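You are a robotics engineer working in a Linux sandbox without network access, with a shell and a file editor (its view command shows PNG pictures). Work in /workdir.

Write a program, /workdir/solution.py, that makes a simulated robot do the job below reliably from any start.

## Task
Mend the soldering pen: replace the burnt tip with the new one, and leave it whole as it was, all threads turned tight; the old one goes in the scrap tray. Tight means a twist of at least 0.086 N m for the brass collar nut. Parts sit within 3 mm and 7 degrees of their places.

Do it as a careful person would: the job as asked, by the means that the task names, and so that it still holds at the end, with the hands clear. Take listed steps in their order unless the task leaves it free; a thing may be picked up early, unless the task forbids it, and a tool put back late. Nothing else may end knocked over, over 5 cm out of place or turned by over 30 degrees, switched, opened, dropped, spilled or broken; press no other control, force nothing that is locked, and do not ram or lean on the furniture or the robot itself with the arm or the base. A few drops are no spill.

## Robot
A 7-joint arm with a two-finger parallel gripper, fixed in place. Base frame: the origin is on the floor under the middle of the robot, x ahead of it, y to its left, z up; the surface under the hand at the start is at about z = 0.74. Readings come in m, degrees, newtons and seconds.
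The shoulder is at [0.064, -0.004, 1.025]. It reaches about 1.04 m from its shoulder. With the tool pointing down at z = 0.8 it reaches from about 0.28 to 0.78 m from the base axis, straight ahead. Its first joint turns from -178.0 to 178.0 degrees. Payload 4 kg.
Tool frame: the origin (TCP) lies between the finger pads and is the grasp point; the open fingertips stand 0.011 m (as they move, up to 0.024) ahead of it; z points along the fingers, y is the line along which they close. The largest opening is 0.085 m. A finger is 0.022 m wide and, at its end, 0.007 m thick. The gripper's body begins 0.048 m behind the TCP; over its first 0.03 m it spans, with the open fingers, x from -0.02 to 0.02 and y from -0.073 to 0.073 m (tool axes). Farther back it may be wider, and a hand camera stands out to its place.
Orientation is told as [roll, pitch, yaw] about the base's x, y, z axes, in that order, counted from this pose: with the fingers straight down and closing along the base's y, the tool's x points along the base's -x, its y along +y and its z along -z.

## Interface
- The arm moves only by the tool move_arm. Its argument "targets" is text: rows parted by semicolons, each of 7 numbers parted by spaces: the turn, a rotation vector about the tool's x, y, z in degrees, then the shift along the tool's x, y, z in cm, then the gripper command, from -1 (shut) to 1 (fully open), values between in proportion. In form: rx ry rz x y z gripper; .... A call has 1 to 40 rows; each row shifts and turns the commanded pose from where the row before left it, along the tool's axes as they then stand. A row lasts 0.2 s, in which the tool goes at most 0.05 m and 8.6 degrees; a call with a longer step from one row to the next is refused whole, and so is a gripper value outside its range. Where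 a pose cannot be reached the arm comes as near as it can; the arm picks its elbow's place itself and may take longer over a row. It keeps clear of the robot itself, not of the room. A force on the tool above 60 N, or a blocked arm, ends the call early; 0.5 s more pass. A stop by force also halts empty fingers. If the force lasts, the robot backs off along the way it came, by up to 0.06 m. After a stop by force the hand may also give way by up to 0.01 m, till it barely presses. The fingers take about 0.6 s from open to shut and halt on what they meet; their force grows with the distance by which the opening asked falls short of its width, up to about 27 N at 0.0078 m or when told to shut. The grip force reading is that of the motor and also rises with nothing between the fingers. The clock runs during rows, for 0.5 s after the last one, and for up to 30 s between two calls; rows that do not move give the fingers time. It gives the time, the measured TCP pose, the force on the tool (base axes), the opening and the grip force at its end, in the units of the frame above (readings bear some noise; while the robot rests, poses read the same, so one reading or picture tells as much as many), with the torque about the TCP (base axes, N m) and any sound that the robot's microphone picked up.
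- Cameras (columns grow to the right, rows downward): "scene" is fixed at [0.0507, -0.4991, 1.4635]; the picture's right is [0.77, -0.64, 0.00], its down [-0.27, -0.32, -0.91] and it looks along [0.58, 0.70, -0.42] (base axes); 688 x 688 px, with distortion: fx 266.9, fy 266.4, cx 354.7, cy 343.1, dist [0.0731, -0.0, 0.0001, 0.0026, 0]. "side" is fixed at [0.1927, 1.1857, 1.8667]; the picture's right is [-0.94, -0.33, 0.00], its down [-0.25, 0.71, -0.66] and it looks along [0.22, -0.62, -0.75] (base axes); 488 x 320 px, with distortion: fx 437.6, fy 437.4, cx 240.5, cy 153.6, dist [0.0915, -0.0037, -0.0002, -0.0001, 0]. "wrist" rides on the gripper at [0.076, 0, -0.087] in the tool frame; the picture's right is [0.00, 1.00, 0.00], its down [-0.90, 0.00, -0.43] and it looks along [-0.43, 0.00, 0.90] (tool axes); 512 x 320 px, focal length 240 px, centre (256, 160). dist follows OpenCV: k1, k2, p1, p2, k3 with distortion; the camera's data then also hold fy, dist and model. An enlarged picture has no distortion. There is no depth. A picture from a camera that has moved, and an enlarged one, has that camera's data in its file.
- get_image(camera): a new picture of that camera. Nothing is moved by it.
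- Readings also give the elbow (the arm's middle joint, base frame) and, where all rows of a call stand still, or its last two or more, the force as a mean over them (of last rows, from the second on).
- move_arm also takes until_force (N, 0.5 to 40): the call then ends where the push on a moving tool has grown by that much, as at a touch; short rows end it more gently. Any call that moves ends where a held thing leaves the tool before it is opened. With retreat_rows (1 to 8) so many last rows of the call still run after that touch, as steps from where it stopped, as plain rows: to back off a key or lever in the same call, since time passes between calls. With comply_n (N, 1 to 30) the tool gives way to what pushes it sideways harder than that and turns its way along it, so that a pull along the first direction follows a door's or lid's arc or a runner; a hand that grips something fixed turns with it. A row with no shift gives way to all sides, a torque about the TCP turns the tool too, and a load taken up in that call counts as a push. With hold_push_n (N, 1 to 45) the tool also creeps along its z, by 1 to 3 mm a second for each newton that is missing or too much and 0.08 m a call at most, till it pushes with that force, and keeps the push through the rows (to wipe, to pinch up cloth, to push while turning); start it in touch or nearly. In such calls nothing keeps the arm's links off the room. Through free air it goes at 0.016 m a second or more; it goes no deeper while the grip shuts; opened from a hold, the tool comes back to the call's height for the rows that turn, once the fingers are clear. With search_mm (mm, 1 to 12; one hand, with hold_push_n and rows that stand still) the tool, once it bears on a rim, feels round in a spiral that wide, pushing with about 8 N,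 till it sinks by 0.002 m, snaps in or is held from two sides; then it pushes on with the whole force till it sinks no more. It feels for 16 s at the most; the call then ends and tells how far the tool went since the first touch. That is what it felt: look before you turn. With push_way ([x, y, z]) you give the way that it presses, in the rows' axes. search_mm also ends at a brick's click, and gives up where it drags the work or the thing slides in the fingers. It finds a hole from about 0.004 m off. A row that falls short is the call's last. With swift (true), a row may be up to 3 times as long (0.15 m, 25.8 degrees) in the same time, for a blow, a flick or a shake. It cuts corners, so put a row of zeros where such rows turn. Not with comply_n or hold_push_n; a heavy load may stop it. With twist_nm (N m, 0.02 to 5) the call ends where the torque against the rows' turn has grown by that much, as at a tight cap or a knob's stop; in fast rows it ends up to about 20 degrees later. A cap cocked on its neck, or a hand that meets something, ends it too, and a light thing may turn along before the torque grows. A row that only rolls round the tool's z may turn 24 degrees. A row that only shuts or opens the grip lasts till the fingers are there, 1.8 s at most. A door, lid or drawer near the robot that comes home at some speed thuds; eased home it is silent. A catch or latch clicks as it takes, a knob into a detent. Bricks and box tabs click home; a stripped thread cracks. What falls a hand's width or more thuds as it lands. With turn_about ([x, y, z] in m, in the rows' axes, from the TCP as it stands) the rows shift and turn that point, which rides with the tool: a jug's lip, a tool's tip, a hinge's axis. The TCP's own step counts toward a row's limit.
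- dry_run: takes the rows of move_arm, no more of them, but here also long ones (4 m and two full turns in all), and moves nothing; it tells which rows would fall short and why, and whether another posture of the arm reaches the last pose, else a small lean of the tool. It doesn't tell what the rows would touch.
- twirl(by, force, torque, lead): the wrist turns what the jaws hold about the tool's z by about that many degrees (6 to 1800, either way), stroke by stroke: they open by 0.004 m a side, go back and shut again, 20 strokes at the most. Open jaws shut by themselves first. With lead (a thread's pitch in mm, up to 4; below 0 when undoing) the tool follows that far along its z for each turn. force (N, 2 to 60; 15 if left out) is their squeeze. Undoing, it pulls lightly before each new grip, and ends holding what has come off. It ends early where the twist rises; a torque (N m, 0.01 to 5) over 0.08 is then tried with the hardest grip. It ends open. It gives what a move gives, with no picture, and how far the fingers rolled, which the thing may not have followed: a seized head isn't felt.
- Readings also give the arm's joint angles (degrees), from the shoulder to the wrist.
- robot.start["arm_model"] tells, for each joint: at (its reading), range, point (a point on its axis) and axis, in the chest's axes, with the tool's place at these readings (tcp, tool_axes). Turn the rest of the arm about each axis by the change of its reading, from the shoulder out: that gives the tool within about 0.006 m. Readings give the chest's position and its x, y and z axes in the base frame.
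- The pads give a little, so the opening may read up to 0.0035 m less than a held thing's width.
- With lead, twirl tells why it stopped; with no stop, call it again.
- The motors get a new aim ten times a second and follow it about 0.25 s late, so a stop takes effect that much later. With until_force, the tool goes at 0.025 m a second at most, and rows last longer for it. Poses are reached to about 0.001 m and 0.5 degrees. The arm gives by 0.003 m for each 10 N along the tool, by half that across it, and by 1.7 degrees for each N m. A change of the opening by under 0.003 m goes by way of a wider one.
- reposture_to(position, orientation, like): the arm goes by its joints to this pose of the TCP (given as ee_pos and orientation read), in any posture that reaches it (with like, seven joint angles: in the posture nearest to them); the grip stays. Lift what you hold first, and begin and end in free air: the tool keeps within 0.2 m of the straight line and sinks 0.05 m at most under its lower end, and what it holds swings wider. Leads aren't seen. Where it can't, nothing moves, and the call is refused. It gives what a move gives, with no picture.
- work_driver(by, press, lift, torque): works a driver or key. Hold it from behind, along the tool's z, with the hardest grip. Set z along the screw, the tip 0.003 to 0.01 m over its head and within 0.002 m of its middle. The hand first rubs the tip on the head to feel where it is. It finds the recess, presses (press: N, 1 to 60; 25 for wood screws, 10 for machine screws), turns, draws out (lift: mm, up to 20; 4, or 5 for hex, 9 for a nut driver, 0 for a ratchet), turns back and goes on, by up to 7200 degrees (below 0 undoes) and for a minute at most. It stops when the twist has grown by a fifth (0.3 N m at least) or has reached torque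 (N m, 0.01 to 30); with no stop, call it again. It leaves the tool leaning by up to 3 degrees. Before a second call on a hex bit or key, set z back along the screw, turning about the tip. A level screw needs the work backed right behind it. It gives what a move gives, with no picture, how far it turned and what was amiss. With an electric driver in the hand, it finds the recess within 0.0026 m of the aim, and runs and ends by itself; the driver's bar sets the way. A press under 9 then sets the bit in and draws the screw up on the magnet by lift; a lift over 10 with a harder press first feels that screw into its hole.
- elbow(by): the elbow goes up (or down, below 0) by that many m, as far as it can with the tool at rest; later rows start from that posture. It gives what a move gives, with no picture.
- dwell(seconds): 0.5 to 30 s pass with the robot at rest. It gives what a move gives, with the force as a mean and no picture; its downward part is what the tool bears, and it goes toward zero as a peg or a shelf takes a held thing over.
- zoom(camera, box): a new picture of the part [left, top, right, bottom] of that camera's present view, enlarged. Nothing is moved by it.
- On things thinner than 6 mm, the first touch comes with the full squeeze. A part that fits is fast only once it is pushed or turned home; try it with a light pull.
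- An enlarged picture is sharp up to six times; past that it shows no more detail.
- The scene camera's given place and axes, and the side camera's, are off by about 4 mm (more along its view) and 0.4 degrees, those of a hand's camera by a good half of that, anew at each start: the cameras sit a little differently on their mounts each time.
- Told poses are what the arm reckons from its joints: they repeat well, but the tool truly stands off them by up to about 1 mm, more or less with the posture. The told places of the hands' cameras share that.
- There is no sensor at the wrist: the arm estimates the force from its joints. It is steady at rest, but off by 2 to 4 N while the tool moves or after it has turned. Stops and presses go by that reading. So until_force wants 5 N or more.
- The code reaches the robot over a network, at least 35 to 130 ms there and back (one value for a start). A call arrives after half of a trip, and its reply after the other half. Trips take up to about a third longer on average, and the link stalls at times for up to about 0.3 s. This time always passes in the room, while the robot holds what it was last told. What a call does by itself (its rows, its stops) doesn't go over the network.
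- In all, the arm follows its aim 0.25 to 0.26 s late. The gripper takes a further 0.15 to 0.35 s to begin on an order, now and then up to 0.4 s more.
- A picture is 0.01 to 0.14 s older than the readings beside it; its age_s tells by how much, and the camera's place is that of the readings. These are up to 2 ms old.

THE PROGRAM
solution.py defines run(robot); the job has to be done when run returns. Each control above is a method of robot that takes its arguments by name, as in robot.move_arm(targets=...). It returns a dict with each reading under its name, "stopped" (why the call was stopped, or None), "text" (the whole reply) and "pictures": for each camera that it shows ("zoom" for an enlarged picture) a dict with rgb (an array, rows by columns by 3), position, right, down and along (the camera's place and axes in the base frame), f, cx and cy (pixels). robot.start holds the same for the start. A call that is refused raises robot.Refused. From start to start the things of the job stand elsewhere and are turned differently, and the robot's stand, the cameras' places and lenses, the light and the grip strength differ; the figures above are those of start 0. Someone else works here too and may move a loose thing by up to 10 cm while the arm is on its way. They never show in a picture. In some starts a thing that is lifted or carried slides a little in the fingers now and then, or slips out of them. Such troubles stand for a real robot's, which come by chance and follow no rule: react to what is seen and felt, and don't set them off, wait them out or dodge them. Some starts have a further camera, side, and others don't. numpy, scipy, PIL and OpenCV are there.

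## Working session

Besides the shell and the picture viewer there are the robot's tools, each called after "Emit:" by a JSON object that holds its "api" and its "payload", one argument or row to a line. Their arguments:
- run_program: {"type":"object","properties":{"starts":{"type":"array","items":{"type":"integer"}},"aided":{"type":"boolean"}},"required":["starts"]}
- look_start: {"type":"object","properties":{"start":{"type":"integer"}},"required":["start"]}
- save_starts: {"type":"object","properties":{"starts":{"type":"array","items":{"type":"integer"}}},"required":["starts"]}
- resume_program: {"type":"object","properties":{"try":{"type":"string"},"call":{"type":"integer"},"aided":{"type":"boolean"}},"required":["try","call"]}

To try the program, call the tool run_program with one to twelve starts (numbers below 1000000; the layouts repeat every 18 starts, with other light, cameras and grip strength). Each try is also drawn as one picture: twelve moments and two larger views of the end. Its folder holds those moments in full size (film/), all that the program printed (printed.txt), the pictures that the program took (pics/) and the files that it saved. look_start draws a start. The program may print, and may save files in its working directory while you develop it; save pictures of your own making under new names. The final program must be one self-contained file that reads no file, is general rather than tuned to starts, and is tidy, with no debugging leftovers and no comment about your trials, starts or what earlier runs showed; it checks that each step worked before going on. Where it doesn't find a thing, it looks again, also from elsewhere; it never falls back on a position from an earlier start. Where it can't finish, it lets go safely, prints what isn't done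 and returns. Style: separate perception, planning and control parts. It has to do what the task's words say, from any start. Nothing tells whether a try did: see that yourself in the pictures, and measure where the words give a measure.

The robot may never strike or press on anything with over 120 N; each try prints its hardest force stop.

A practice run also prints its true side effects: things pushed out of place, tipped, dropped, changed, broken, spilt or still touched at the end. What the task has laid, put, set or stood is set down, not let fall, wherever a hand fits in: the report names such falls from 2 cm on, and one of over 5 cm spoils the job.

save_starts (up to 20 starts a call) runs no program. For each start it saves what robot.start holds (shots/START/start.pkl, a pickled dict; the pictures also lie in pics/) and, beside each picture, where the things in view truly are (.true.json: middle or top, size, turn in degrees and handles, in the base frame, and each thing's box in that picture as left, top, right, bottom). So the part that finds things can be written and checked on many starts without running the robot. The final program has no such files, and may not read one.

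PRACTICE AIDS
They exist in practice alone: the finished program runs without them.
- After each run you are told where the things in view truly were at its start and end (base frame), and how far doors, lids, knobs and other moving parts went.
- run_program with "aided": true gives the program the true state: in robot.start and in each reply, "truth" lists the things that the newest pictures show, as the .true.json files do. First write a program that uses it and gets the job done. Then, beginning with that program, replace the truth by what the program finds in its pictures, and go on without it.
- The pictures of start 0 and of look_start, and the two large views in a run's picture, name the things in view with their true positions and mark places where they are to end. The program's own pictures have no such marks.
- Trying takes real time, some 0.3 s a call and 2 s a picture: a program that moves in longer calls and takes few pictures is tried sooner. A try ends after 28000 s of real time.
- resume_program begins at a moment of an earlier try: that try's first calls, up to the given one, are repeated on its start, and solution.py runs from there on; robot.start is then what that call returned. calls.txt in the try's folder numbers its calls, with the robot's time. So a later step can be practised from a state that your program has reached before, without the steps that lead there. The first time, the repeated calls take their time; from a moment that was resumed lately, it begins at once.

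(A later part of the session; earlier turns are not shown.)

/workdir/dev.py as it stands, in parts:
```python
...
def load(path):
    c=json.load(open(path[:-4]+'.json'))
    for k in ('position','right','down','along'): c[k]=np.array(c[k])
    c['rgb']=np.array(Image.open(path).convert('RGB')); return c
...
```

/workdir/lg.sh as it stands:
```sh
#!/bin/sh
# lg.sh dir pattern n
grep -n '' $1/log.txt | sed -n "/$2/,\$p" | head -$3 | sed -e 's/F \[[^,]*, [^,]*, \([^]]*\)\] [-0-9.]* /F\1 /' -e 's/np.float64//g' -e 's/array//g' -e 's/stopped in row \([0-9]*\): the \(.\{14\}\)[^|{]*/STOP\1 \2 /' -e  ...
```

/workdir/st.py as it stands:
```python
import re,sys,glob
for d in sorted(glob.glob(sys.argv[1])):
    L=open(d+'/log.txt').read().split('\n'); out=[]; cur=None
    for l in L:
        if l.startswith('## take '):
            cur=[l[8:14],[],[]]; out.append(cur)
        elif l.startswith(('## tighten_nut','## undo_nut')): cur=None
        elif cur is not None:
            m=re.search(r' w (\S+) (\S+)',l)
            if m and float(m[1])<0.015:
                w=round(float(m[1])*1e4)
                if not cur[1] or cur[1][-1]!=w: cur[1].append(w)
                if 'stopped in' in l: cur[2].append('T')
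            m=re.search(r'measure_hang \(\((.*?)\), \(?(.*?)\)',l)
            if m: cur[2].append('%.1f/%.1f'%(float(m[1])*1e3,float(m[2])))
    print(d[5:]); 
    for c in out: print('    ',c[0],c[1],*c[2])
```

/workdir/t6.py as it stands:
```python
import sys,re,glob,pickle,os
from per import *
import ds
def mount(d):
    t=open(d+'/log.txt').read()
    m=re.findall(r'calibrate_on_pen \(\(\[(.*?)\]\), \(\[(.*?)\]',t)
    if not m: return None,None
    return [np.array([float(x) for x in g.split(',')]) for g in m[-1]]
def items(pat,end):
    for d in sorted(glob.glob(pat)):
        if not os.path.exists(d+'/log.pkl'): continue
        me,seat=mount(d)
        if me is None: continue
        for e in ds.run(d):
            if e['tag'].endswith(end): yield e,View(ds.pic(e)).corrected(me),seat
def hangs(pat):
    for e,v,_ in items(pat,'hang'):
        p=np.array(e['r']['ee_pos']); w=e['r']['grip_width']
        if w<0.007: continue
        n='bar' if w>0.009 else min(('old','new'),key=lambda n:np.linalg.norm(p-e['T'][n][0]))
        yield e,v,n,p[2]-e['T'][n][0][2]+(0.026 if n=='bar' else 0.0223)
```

```bash
cd /workdir && cat ds.py; cat > t23.py <<'E'
from t6 import *
for d in sorted(glob.glob('runs/0[23]*')):
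  if not os.path.exists(d+'/log.pkl'): continue
  L=[e for e in pickle.load(open(d+'/log.pkl','rb')) if e['n']==248 and e['tag'].endswith('hang') and e['r']['grip_width']<0.009]
  if L:
    for e,v,n,h in hangs(d):
        if e['n']==248: print(d,e['tag'],e['T'],e['r'],h); cv2.imwrite('/tmp/a.png',v.rgb[...,::-1].astype('uint8')) if h>0.04 else 0
E
python3 t23.py
```

```text
import pickle,glob,os,numpy as np
from PIL import Image
def run(d):
    L=pickle.load(open(d+'/log.pkl','rb'))
    fs=[f for f in sorted(glob.glob(d+'/pics/*.png')) if not os.path.basename(f).startswith('000')]
    assert len(fs)==len(L),(len(fs),len(L))
    for e,f in zip(L,fs): e['file']=f
    return L
def pic(e):
    c={k:(np.array(v) if isinstance(v,(list,tuple)) else v) for k,v in e['pic'].items()}
    c['rgb']=np.array(Image.open(e['file']).convert('RGB')); return c
def tagged(tag,pat='runs/011_*'):
    return [e for d in sorted(glob.glob(pat)) if os.path.exists(d+'/log.pkl') for e in run(d) if e['tag']==tag]
if __name__=='__main__':
    import sys
    print(' '.join(e['file'] for t in sys.argv[2:] for e in tagged(t,sys.argv[1])))
runs/031_start1 fit/fit/put/bring/bring/hang {'new': ([0.427, 0.473, 0.959], -71.0, 7), 'bar': ([0.36, 0.496, 0.766], 37.0, 0), 'nut': ([0.36, 0.496, 0.746], 152.0, 0), 'tray': ([0.416, 0.285, 0.749], -115.0, 0), 'old': ([0.41, 0.284, 0.748], -92.0, 90), 'rest': ([0.377, 0.614, 0.751], -100.0, 0)} {'t': 373.4, 'ee_pos': [0.4302, 0.4734, 0.9815], 'orientation': [0.0, 0.0, 7.2], 'grip_width': 0.008} 0.044800000000000076
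```

View /tmp/a.png

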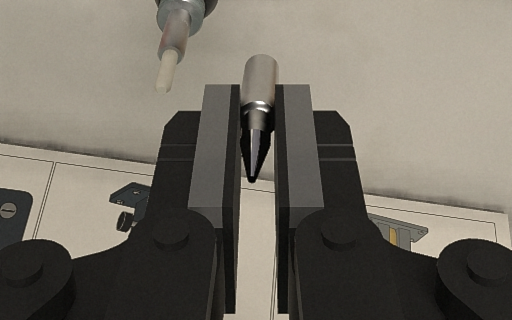

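Emit:
{"api": "run_program", "payload": {
  "starts": [307,316,1044,1332,1116,1063,1207,1016,1178,1161,1071,1180],
  "aided": true
}}

```text
start 307: the program ran to its end; ended at 510 s after 335 calls; force stops 0; side effects: none; picture: runs/040_start307/film.png
truly, at the start (base frame, m): new tip middle [0.308, 0.626, 0.772], turned -100.0 degrees; steel barrel middle [0.45, 0.45, 0.902], turned -90.0 degrees; brass collar nut middle [0.45, 0.45, 0.875], turned -90.0 degrees; scrap top [0.416, 0.284, 0.744], turned -115.0 degrees
truly, at the end (base frame, m): new tip middle [0.45, 0.45, 0.922], turned -118.0 degrees; steel barrel middle [0.45, 0.45, 0.902], turned -62.0 degrees; brass collar nut middle [0.45, 0.45, 0.875], turned 76.0 degrees; burnt tip middle [0.408, 0.287, 0.748], turned -93.0 degrees; scrap top [0.416, 0.286, 0.744], turned -115.0 degrees; scrap tray middle [0.416, 0.286, 0.749], turned -115.0 degrees; blue patch plug middle [0.332, 0.134, 0.746], turned 0.0 degrees; red patch plug middle [0.426, 0.137, 0.746], turned 0.0 degrees; yellow patch plug middle [0.285, 0.124, 0.746], turned 0.0 degrees; wooden tip rest middle [0.377, 0.613, 0.751], turned -100.0 degrees; tip leaflet middle [0.711, 0.438, 0.873], turned -93.0 degrees
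end t 509.6 calls 335

start 316: the program ran to its end; ended at 522 s after 347 calls; force stops 0; side effects: none; picture: runs/040_start316/film.png
truly, at the start (base frame, m): new tip middle [0.375, 0.536, 0.772], turned -79.0 degrees; steel barrel middle [0.45, 0.4, 0.902], turned -90.0 degrees; brass collar nut middle [0.45, 0.4, 0.875], turned -90.0 degrees; scrap top [0.348, 0.272, 0.744], turned -90.0 degrees
truly, at the end (base frame, m): new tip middle [0.451, 0.4, 0.922], turned -93.0 degrees; steel barrel middle [0.45, 0.4, 0.902], turned -63.0 degrees; brass collar nut middle [0.45, 0.4, 0.875], turned 98.0 degrees; burnt tip middle [0.338, 0.271, 0.748], turned -84.0 degrees; scrap top [0.348, 0.273, 0.744], turned -89.0 degrees; scrap tray middle [0.348, 0.273, 0.749], turned -89.0 degrees; blue patch plug middle [0.332, 0.084, 0.746], turned 0.0 degrees; tip leaflet middle [0.693, 0.359, 0.873], turned -92.0 degrees; red patch plug middle [0.426, 0.087, 0.746], turned 0.0 degrees; wooden tip rest middle [0.443, 0.55, 0.751], turned -79.0 degrees; yellow patch plug middle [0.285, 0.074, 0.746], turned 0.0 degrees
end t 522.3 calls 347

start 1044: the program ran to its end; ended at 482 s after 328 calls; force stops 0; side effects: none; picture: runs/040_start1044/film.png
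truly, at the start (base frame, m): new tip middle [0.461, 0.588, 0.772], turned -84.0 degrees; steel barrel middle [0.5, 0.45, 0.902], turned -90.0 degrees; brass collar nut middle [0.5, 0.45, 0.875], turned -90.0 degrees; burnt tip middle [0.5, 0.45, 0.922], turned -90.0 degrees; scrap top [0.395, 0.442, 0.744], turned -178.0 degrees; yellow patch plug middle [0.335, 0.124, 0.746], turned 0.0 degrees; blue patch plug middle [0.382, 0.134, 0.746], turned 0.0 degrees; red patch plug middle [0.476, 0.137, 0.746], turned 0.0 degrees
truly, at the end (base frame, m): new tip middle [0.5, 0.45, 0.922], turned -96.0 degrees; steel barrel middle [0.5, 0.45, 0.902], turned -62.0 degrees; brass collar nut middle [0.5, 0.45, 0.875], turned 21.0 degrees; burnt tip middle [0.387, 0.445, 0.748], turned -78.0 degrees; scrap top [0.395, 0.443, 0.744], turned -178.0 degrees; scrap tray middle [0.395, 0.443, 0.749], turned -178.0 degrees; blue patch plug middle [0.382, 0.134, 0.746], turned 0.0 degrees; red patch plug middle [0.476, 0.137, 0.746], turned 0.0 degrees; yellow patch plug middle [0.335, 0.124, 0.746], turned 0.0 degrees; wooden tip rest middle [0.53, 0.595, 0.751], turned -85.0 degrees
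end t 481.9 calls 328

start 1332: the program ran to its end; ended at 502 s after 328 calls; force stops 0; side effects: none; picture: runs/040_start1332/film.png
truly, at the start (base frame, m): new tip middle [0.461, 0.588, 0.772], turned -84.0 degrees; steel barrel middle [0.5, 0.45, 0.902], turned -90.0 degrees; brass collar nut middle [0.5, 0.45, 0.875], turned -90.0 degrees; burnt tip middle [0.5, 0.45, 0.922], turned -90.0 degrees; scrap top [0.395, 0.442, 0.744], turned -178.0 degrees; blue patch plug middle [0.382, 0.134, 0.746], turned 0.0 degrees; yellow patch plug middle [0.335, 0.124, 0.746], turned 0.0 degrees; red patch plug middle [0.476, 0.137, 0.746], turned 0.0 degrees; scrap tray middle [0.395, 0.442, 0.749], turned -178.0 degrees
truly, at the end (base frame, m): new tip middle [0.5, 0.451, 0.922], turned -98.0 degrees; steel barrel middle [0.5, 0.451, 0.902], turned -64.0 degrees; brass collar nut middle [0.5, 0.45, 0.875], turned 34.0 degrees; burnt tip middle [0.385, 0.439, 0.748], turned -73.0 degrees; scrap top [0.395, 0.444, 0.744], turned -178.0 degrees; scrap tray middle [0.395, 0.444, 0.749], turned -178.0 degrees; blue patch plug middle [0.382, 0.134, 0.746], turned 0.0 degrees; red patch plug middle [0.476, 0.137, 0.746], turned 0.0 degrees; yellow patch plug middle [0.335, 0.124, 0.746], turned 0.0 degrees; wooden tip rest middle [0.531, 0.595, 0.751], turned -84.0 degrees
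end t 502.2 calls 328

start 1116: the program ran to its end; ended at 545 s after 354 calls; force stops 0; side effects: none; picture: runs/040_start1116/film.png
truly, at the start (base frame, m): new tip middle [0.461, 0.588, 0.772], turned -84.0 degrees; steel barrel middle [0.5, 0.45, 0.902], turned -90.0 degrees; brass collar nut middle [0.5, 0.45, 0.875], turned -90.0 degrees; scrap top [0.395, 0.442, 0.744], turned -178.0 degrees
truly, at the end (base frame, m): new tip middle [0.5, 0.45, 0.922], turned -93.0 degrees; steel barrel middle [0.5, 0.45, 0.902], turned -63.0 degrees; brass collar nut middle [0.5, 0.45, 0.875], turned 120.0 degrees; burnt tip middle [0.383, 0.442, 0.748], turned -84.0 degrees; scrap top [0.395, 0.442, 0.744], turned -178.0 degrees; scrap tray middle [0.395, 0.442, 0.749], turned -178.0 degrees; blue patch plug middle [0.382, 0.134, 0.746], turned 0.0 degrees; red patch plug middle [0.476, 0.137, 0.746], turned 0.0 degrees; yellow patch plug middle [0.335, 0.124, 0.746], turned 0.0 degrees; wooden tip rest middle [0.531, 0.595, 0.751], turned -84.0 degrees
end t 544.5 calls 354

start 1063: the program ran to its end; ended at 519 s after 327 calls; force stops 0; side effects: none; picture: runs/040_start1063/film.png
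truly, at the start (base frame, m): new tip middle [0.308, 0.626, 0.772], turned -100.0 degrees; steel barrel middle [0.45, 0.45, 0.902], turned -90.0 degrees; brass collar nut middle [0.45, 0.45, 0.875], turned -90.0 degrees; scrap top [0.416, 0.284, 0.744], turned -115.0 degrees
truly, at the end (base frame, m): new tip middle [0.45, 0.45, 0.922], turned -116.0 degrees; steel barrel middle [0.45, 0.45, 0.902], turned -59.0 degrees; brass collar nut middle [0.45, 0.45, 0.875], turned 53.0 degrees; burnt tip middle [0.405, 0.279, 0.748], turned -92.0 degrees; scrap top [0.416, 0.284, 0.744], turned -115.0 degrees; scrap tray middle [0.416, 0.284, 0.749], turned -115.0 degrees; blue patch plug middle [0.332, 0.134, 0.746], turned 0.0 degrees; red patch plug middle [0.426, 0.137, 0.746], turned 0.0 degrees; yellow patch plug middle [0.285, 0.124, 0.746], turned 0.0 degrees; wooden tip rest middle [0.377, 0.613, 0.751], turned -100.0 degrees; tip leaflet middle [0.711, 0.438, 0.873], turned -93.0 degrees
end t 519.4 calls 327

start 1207: the program ran to its end; ended at 670 s after 423 calls; force stops 0; side effects: none; picture: runs/040_start1207/film.png
truly, at the start (base frame, m): new tip middle [0.308, 0.626, 0.772], turned -100.0 degrees; steel barrel middle [0.45, 0.45, 0.902], turned -90.0 degrees; brass collar nut middle [0.45, 0.45, 0.875], turned -90.0 degrees; burnt tip middle [0.45, 0.45, 0.922], turned -90.0 degrees; scrap top [0.416, 0.284, 0.744], turned -115.0 degrees; scrap tray middle [0.416, 0.284, 0.749], turned -115.0 degrees; red patch plug middle [0.426, 0.137, 0.746], turned 0.0 degrees; blue patch plug middle [0.332, 0.134, 0.746], turned 0.0 degrees; yellow patch plug middle [0.285, 0.124, 0.746], turned 0.0 degrees
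truly, at the end (base frame, m): new tip middle [0.45, 0.45, 0.922], turned 73.0 degrees; steel barrel middle [0.45, 0.45, 0.902], turned -61.0 degrees; brass collar nut middle [0.45, 0.45, 0.875], turned 38.0 degrees; burnt tip middle [0.408, 0.279, 0.748], turned -81.0 degrees; scrap top [0.415, 0.284, 0.744], turned -115.0 degrees; scrap tray middle [0.415, 0.284, 0.749], turned -115.0 degrees; blue patch plug middle [0.332, 0.134, 0.746], turned 0.0 degrees; red patch plug middle [0.426, 0.137, 0.746], turned 0.0 degrees; yellow patch plug middle [0.285, 0.124, 0.746], turned 0.0 degrees; wooden tip rest middle [0.377, 0.613, 0.751], turned -100.0 degrees; tip leaflet middle [0.711, 0.438, 0.873], turned -93.0 degrees
Setback while trying to fit the new tip: the part slipped out of the fingers.
Setback while trying to put the barrel back: the barrel slid down in the fingers.
end t 670.1 calls 423

start 1016: the program ran to its end; ended at 523 s after 355 calls; force stops 0; side effects: none; picture: runs/040_start1016/film.png
truly, at the start (base frame, m): new tip middle [0.38, 0.578, 0.772], turned -111.0 degrees; steel barrel middle [0.5, 0.4, 0.902], turned -90.0 degrees; brass collar nut middle [0.5, 0.4, 0.875], turned -90.0 degrees; burnt tip middle [0.5, 0.4, 0.922], turned -90.0 degrees; scrap top [0.494, 0.228, 0.744], turned -75.0 degrees
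truly, at the end (base frame, m): new tip middle [0.5, 0.4, 0.922], turned -128.0 degrees; steel barrel middle [0.5, 0.4, 0.902], turned -66.0 degrees; brass collar nut middle [0.5, 0.4, 0.875], turned 61.0 degrees; burnt tip middle [0.482, 0.23, 0.748], turned -103.0 degrees; scrap top [0.494, 0.228, 0.744], turned -75.0 degrees; scrap tray middle [0.494, 0.228, 0.749], turned -75.0 degrees; blue patch plug middle [0.382, 0.084, 0.746], turned 0.0 degrees; wooden tip rest middle [0.445, 0.552, 0.751], turned -111.0 degrees; red patch plug middle [0.476, 0.087, 0.746], turned 0.0 degrees; yellow patch plug middle [0.335, 0.074, 0.746], turned 0.0 degrees
Setback while trying to take off the barrel: the barrel slid down in the fingers.
end t 522.5 calls 355

start 1178: the program ran to its end; ended at 515 s after 335 calls; force stops 0; side effects: none; picture: runs/040_start1178/film.png
truly, at the start (base frame, m): new tip middle [0.38, 0.578, 0.772], turned -111.0 degrees; steel barrel middle [0.5, 0.4, 0.902], turned -90.0 degrees; brass collar nut middle [0.5, 0.4, 0.875], turned -90.0 degrees; burnt tip middle [0.5, 0.4, 0.922], turned -90.0 degrees; scrap top [0.494, 0.228, 0.744], turned -75.0 degrees; yellow patch plug middle [0.335, 0.074, 0.746], turned 0.0 degrees; blue patch plug middle [0.382, 0.084, 0.746], turned 0.0 degrees; scrap tray middle [0.494, 0.228, 0.749], turned -75.0 degrees
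truly, at the end (base frame, m): new tip middle [0.5, 0.4, 0.922], turned -129.0 degrees; steel barrel middle [0.5, 0.4, 0.902], turned -67.0 degrees; brass collar nut middle [0.5, 0.4, 0.875], turned 96.0 degrees; burnt tip middle [0.483, 0.23, 0.748], turned -111.0 degrees; scrap top [0.494, 0.227, 0.744], turned -75.0 degrees; scrap tray middle [0.494, 0.227, 0.749], turned -75.0 degrees; blue patch plug middle [0.382, 0.084, 0.746], turned 0.0 degrees; wooden tip rest middle [0.445, 0.552, 0.751], turned -111.0 degrees; red patch plug middle [0.476, 0.087, 0.746], turned 0.0 degrees; yellow patch plug middle [0.335, 0.074, 0.746], turned 0.0 degrees
end t 515.2 calls 335

start 1161: the program ran to its end; ended at 502 s after 355 calls; force stops 0; side effects: none; picture: runs/040_start1161/film.png
truly, at the start (base frame, m): new tip middle [0.312, 0.514, 0.772], turned -77.0 degrees; steel barrel middle [0.4, 0.4, 0.902], turned -90.0 degrees; brass collar nut middle [0.4, 0.4, 0.875], turned -90.0 degrees; burnt tip middle [0.4, 0.4, 0.922], turned -90.0 degrees; scrap top [0.287, 0.291, 0.744], turned -77.0 degrees; scrap tray middle [0.287, 0.291, 0.749], turned -77.0 degrees
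truly, at the end (base frame, m): new tip middle [0.4, 0.4, 0.922], turned -86.0 degrees; steel barrel middle [0.4, 0.4, 0.902], turned -65.0 degrees; brass collar nut middle [0.4, 0.4, 0.875], turned 124.0 degrees; burnt tip middle [0.278, 0.291, 0.748], turned -85.0 degrees; scrap top [0.287, 0.289, 0.744], turned -77.0 degrees; scrap tray middle [0.287, 0.289, 0.749], turned -77.0 degrees; wooden tip rest middle [0.38, 0.531, 0.751], turned -77.0 degrees; blue patch plug middle [0.282, 0.084, 0.746], turned 0.0 degrees; red patch plug middle [0.376, 0.087, 0.746], turned 0.0 degrees; tip leaflet middle [0.667, 0.381, 0.873], turned -83.0 degrees; yellow patch plug middle [0.235, 0.074, 0.746], turned 0.0 degrees
end t 502.3 calls 355

start 1071: the program ran to its end; ended at 506 s after 333 calls; force stops 0; side effects: none; picture: runs/040_start1071/film.png
truly, at the start (base frame, m): new tip middle [0.312, 0.514, 0.772], turned -77.0 degrees; steel barrel middle [0.4, 0.4, 0.902], turned -90.0 degrees; brass collar nut middle [0.4, 0.4, 0.875], turned -90.0 degrees; burnt tip middle [0.4, 0.4, 0.922], turned -90.0 degrees; scrap top [0.287, 0.291, 0.744], turned -77.0 degrees; scrap tray middle [0.287, 0.291, 0.749], turned -77.0 degrees; yellow patch plug middle [0.235, 0.074, 0.746], turned 0.0 degrees
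truly, at the end (base frame, m): new tip middle [0.4, 0.4, 0.922], turned -90.0 degrees; steel barrel middle [0.4, 0.4, 0.902], turned -62.0 degrees; brass collar nut middle [0.4, 0.4, 0.875], turned 50.0 degrees; burnt tip middle [0.286, 0.29, 0.748], turned -78.0 degrees; scrap top [0.287, 0.29, 0.744], turned -77.0 degrees; scrap tray middle [0.287, 0.29, 0.749], turned -77.0 degrees; wooden tip rest middle [0.381, 0.53, 0.751], turned -77.0 degrees; blue patch plug middle [0.282, 0.084, 0.746], turned 0.0 degrees; red patch plug middle [0.376, 0.087, 0.746], turned 0.0 degrees; tip leaflet middle [0.667, 0.38, 0.873], turned -83.0 degrees; yellow patch plug middle [0.235, 0.074, 0.746], turned 0.0 degrees
end t 506.3 calls 333

start 1180: the program ran to its end; ended at 509 s after 334 calls; force stops 0; side effects: none; picture: runs/040_start1180/film.png
truly, at the start (base frame, m): new tip middle [0.375, 0.536, 0.772], turned -79.0 degrees; steel barrel middle [0.45, 0.4, 0.902], turned -90.0 degrees; brass collar nut middle [0.45, 0.4, 0.875], turned -90.0 degrees; burnt tip middle [0.45, 0.4, 0.922], turned -90.0 degrees; scrap top [0.348, 0.272, 0.744], turned -90.0 degrees; blue patch plug middle [0.332, 0.084, 0.746], turned 0.0 degrees; scrap tray middle [0.348, 0.272, 0.749], turned -90.0 degrees; yellow patch plug middle [0.285, 0.074, 0.746], turned 0.0 degrees; red patch plug middle [0.426, 0.087, 0.746], turned 0.0 degrees
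truly, at the end (base frame, m): new tip middle [0.45, 0.4, 0.922], turned -86.0 degrees; steel barrel middle [0.45, 0.4, 0.902], turned -63.0 degrees; brass collar nut middle [0.45, 0.4, 0.875], turned 105.0 degrees; burnt tip middle [0.336, 0.266, 0.748], turned -79.0 degrees; scrap top [0.348, 0.272, 0.744], turned -90.0 degrees; scrap tray middle [0.348, 0.272, 0.749], turned -90.0 degrees; blue patch plug middle [0.332, 0.084, 0.746], turned 0.0 degrees; tip leaflet middle [0.693, 0.359, 0.873], turned -92.0 degrees; wooden tip rest middle [0.444, 0.55, 0.751], turned -79.0 degrees; red patch plug middle [0.426, 0.087, 0.746], turned 0.0 degrees; yellow patch plug middle [0.285, 0.074, 0.746], turned 0.0 degrees
end t 509.4 calls 334
```

```bash
cd /workdir && python3 st.py 'runs/040*'; grep -n '!!' runs/040_start1207/log.txt runs/040_start1016/log.txt | cut -c1-200; ./lg.sh runs/040_start1207 '## take new tip' 60 230
```

```text
040_start1016
     barrel [112, 103] T 65.3/0.9 65.3/0.9 T 65.4/0.7
     barrel [103] T 37.2/0.9 37.3/0.9 37.3/0.9 T 37.2/0.9
     burnt  [76] 28.4/0.7 28.3/0.7
     new ti [79] 27.2/0.7 27.2/0.7 27.2/0.7 T 27.2/0.7
     barrel [103] 38.1/0.9 38.1/1.0 38.1/1.0 T 38.1/0.7
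040_start1044
     barrel [111, 108] 37.4/0.9 37.4/0.9 37.4/0.9 T 37.1/0.9
     burnt  [81] 26.0/0.7 26.0/0.7 T
     new ti [81] 26.8/0.8 26.8/0.7 26.8/0.7 T 27.5/0.5
     barrel [108, 105] 38.1/0.9 38.1/0.9 38.1/0.9 T 38.1/0.6
040_start1063
     barrel [111, 107] T 38.7/0.9 38.6/0.9 38.7/0.9 T 38.4/0.9
     burnt  [80] 26.1/0.7 26.1/0.7 T
     new ti [80] 26.8/0.7 26.8/0.7 26.8/0.7 T 26.6/0.7
     barrel [107] 38.3/0.9 38.4/1.0 38.4/1.0 T 38.3/0.6
040_start1071
     barrel [111, 107] T 37.6/0.9 37.6/0.9 37.6/0.9 T 37.6/0.8
     burnt  [78] 27.1/0.7 27.1/0.7 T
     new ti [81] 26.1/0.8 26.2/0.7 26.2/0.7 T 26.2/0.7
     barrel [107, 104] 38.2/0.9 38.2/1.0 38.2/1.0 T 38.3/0.7
040_start1116
     barrel [112, 108, 104] T 38.6/1.0 38.6/0.9 38.6/0.9 T 38.2/0.9
     burnt  [80] 26.8/0.7 26.8/0.7 T
     new ti [80] 25.5/0.8 25.5/0.7 25.5/0.7 T 26.5/0.6
     barrel [104] 37.4/0.9 37.5/1.0 37.5/1.0 T 37.7/0.7
040_start1161
     barrel [112, 108] T 38.3/0.9 38.3/0.8 38.3/0.8 T 38.3/0.8
     burnt  [80] 26.4/0.7 26.3/0.7 T
     new ti [80] 25.5/0.8 25.5/0.7 25.6/0.7 T 25.5/0.7
     barrel [108] 37.8/0.9 37.8/1.0 37.8/1.0 T 37.7/0.7
040_start1178
     barrel [111, 105] T 39.3/1.0 39.3/0.9 39.3/0.9 T 39.1/0.9
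     burnt  [81] 26.1/0.7 26.1/0.7 T
     new ti [81] 25.9/0.7 25.9/0.7 25.9/0.8 T 25.8/0.8
     barrel [105] 38.8/0.9 38.8/1.0 38.8/1.0 T 38.8/0.7
040_start1180
     barrel [112, 104] T 38.5/1.0 38.5/0.9 38.4/0.9 T 38.2/0.9
     burnt  [80] 27.3/0.7 27.3/0.7
     new ti [80] 26.9/0.8 26.9/0.7 26.9/0.7 T 26.9/0.7
     barrel [104] 38.0/0.9 38.0/0.9 38.0/1.0 T 38.0/0.6
040_start1207
     barrel [112, 109, 104] T 38.6/0.9 38.5/0.9 38.5/0.9 T 38.6/0.9
     burnt  [81] 26.0/0.7 26.0/0.7
     new ti [81, 0, 81, 75] 25.9/0.7 T T T
     new ti [75] 26.2/0.7 26.2/0.7 26.2/0.8 T 26.2/0.7
     barrel [104] 55.3/0.8 55.3/0.8 T 55.2/0.8
     barrel [104] 38.5/0.9 38.5/1.0 38.5/0.9 T 38.8/0.6
040_start1332
     barrel [112, 109, 104, 109, 104] T 38.8/0.9 38.8/0.9 38.8/0.9 T 38.6/0.9
     burnt  [80] 26.5/0.7 26.4/0.7 T
     new ti [80] 27.9/0.8 27.9/0.8 27.9/0.7 T 27.9/0.7
     barrel [104] 39.1/0.9 39.1/0.9 39.1/0.9 T 38.8/0.6
040_start307
     barrel [112, 108] T 38.0/1.0 38.0/0.9 38.0/0.9 T 37.8/0.9
     burnt  [80, 76] 26.9/0.7 25.9/0.7 T
     new ti [80] 26.6/0.7 26.6/0.7 26.6/0.7 T 26.5/0.8
     barrel [104] 38.8/0.9 38.8/1.0 38.8/0.9 T 38.9/0.7
040_start316
     barrel [112, 105] T 39.2/0.9 39.2/0.9 39.2/0.9 T 39.0/0.9
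     burnt  [77] 26.7/0.7 26.6/0.7 T
     new ti [81] 26.5/0.8 26.5/0.8 26.5/0.7 T 26.5/0.7
     barrel [105] 38.8/0.9 38.9/1.0 38.9/1.0 T 39.1/0.6
runs/040_start1207/log.txt:285:!! bring Slipped('the part slipped out of the fingers')
runs/040_start1207/log.txt:286:!! put Slipped('the part slipped out of the fingers')
runs/040_start1207/log.txt:287:!! fit Slipped('the part slipped out of the fingers')
runs/040_start1207/log.txt:473:!! take Setback('the barrel slid down in the fingers')
runs/040_start1207/log.txt:474:!! fit Setback('the barrel slid down in the fingers')
runs/040_start1016/log.txt:165:!! take Setback('the barrel slid down in the fingers')
runs/040_start1016/log.txt:166:!! take_off_barrel Setback('the barrel slid down in the fingers')
267:## take new tip Place(foot=([0.3074, 0.6251, 0.7502]), depth=0.012, yaw=(25.836922766955766)) 
268:## route [0.3074 0.6251 0.8302] 25.836922766955766 
269:174 move 270.6 [0.3066, 0.6256, 0.8302] [0.0, -0.2, 26.0] F-0.3 w 0.0341 0.1 [-26, 24, 128] 
270:175 move 271.7 [0.3078, 0.6245, 0.7964] [-0.1, -0.1, 26.0] F-0.6 w 0.0341 0.1 [-26, 24, 127] 
271:176 move 273.1 [0.3073, 0.6249, 0.7766] [-0.1, -0.1, 26.0] F2.1 w 0.0341 0.1 [-25, 25, 127] 12 
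272:## grip new tip 
273:177 move 274.3 [0.3067, 0.6249, 0.7773] [0.2, 0.1, 25.8] F0.4 w 0.0081 24.7 [-25, 25, 126] | new ([0.308, 0.625, 0.773], -100.0, 0)
274:## work_free 
275:178 move 276.1 [0.3072, 0.6254, 0.7946] [0.2, 0.1, 25.7] F-2.6 w 0.0081 24.4 [-26, 24, 127] 6 | new ([0.308, 0.626, 0.79], -100.0, 0)
276:179 move 277.9 [0.307, 0.625, 0.8244] [0.2, 0.1, 25.8] F-0.4 w 0.0081 24.7 [-26, 24, 127] 12 | new ([0.308, 0.626, 0.82], -100.0, 0)
277:## hang 
278:180 dwel 279.1 [0.3071, 0.6251, 0.8239] [0.2, 0.1, 25.8] F0.2 w 0.0081 24.7 [-26, 24, 127] | new ([0.308, 0.626, 0.819], -100.0, 0)
279:181 zoom [159, 152, 350, 272] 
280: > measure_hang ((0.025894377307959224), (0.7177069893400305))
281:## put Place(foot=([0.4497, 0.4499, 0.9002]), depth=0.019, yaw=(7.01567403267655)) 
282:## bring Place(foot=([0.4497, 0.4499, 0.9002]), depth=0.019, yaw=(7.01567403267655)) 
283:## route [0.4308 0.4732 0.9807] 7.01567403267655 
284:182 move 282.7 [0.308, 0.6256, 0.9928] [-0.1, 0.2, 25.8] F2.2 w 0.0 19.9 [-25, 23, 134] STOP14 held thing lef {'heard': 'thud'} | new ([0.326, 0.636, 0.754], 153.0, 90)
285:!! bring Slipped('the part slipped out of the fingers')
286:!! put Slipped('the part slipped out of the fingers')
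287:!! fit Slipped('the part slipped out of the fingers')
288:## free_hand 
289:183 move 283.9 [0.3078, 0.6257, 0.9912] [-0.1, 0.2, 25.8] F1.0 w 0.0341 0.0 [-26, 23, 134] 
290:## fit new tip 
291:## locate new tip 
292:## route [0.245 0.5951 1.0002] 29.62723362501741 
293:184 move 286.2 [0.2441, 0.595, 0.9986] [0.0, 0.0, 29.6] F1.1 w 0.0341 0.0 [-28, 21, 127] 
294:185 get_image 
295:## note_boards 
296: > find_board Board(centre=([0.405 , 0.299 , 0.7582]), angle=147, score=(0.44811434794671584))
297: > find_board Board(centre=([0.3728, 0.6124, 0.7502]), angle=170, score=(0.671757004363484))
298:## sight new tip 0.025 
299:186 dwel 287.7 [0.2442, 0.595, 0.9987] [0.0, -0.1, 29.6] F1.0 w 0.0341 0.1 [-28, 21, 127] 
300:187 zoom [210, 129, 295, 182] 
301: > locate_upright (([0.3122, 0.625 , 0.7502]), (0.2173767755701137))
302:188 dwel 289.3 [0.2442, 0.595, 0.9987] [0.0, -0.1, 29.6] F0.8 w 0.0341 0.1 [-28, 21, 127] 
303:189 zoom [155, 189, 241, 242] 
304: > locate_upright (([0.4399, 0.6241, 0.7502]), (0.2910192654621672))
305:190 dwel 290.8 [0.2442, 0.595, 0.9987] [0.0, -0.1, 29.6] F0.3 w 0.0341 0.1 [-28, 21, 127] 
306:191 zoom [209, 131, 295, 184] 
307: > locate_upright (([0.3095, 0.6247, 0.7502]), (0.21776874114690348))
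308:## changed_spots new tip 
309:## route [0.3931 0.443 1.1097] 10.41677105683901 
310:192 move 294.3 [0.3934, 0.443, 1.1082] [0.1, -0.2, 10.5] F0.7 w 0.0341 0.1 [-27, 16, 129] 
311:193 elbo 295.6 [0.3933, 0.4433, 1.1081] [0.1, -0.1, 10.5] F0.2 w 0.0341 0.0 [-16, 10, 132] {'out of reach, approached as far as the arm can': 'row 1'} 
312:194 get_image 
313:## note_boards 
314: > find_board Board(centre=([0.413 , 0.2854, 0.7582]), angle=155, score=(0.9396164534474548))
315: > find_board Board(centre=([0.3761, 0.6113, 0.7502]), angle=170, score=(0.925938168083693))
316: > find_changes [[0.3677 0.4999 0.7402] [0.4117 0.2779 0.7402] [0.3257 0.6359 0.7402]]
317:## examine new tip [0.3257 0.6359 0.7402] 
318:## route [0.2622 0.6065 1.0002] 28.62117720071126 
319:195 move 299.1 [0.262, 0.6069, 0.9994] [0.3, 0.1, 28.5] F2.3 w 0.0341 0.0 [-19, 15, 131] 
320:196 dwel 300.2 [0.2621, 0.6065, 0.9991] [0.3, 0.1, 28.5] F3.0 w 0.0341 0.0 [-19, 15, 131] 
321:197 zoom [205, 120, 298, 178] 
322: > locate_upright (([0.3096, 0.62 , 0.7502]), (0.17459819332678772))
323: > locate_lying_tip (([0.3255, 0.6353, 0.7502]), (243.15457337518052), (0.7302636521627923))
324:## stand_up new tip [0.3255 0.6353 0.7502] 
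325:## route [0.3931 0.443 1.1097] 10.41677105683901 
326:198 move 305.9 [0.3931, 0.4427, 1.1081] [0.1, 0.1, 10.4] F1.6 w 0.0341 0.1 [-16, 9, 133] 
```

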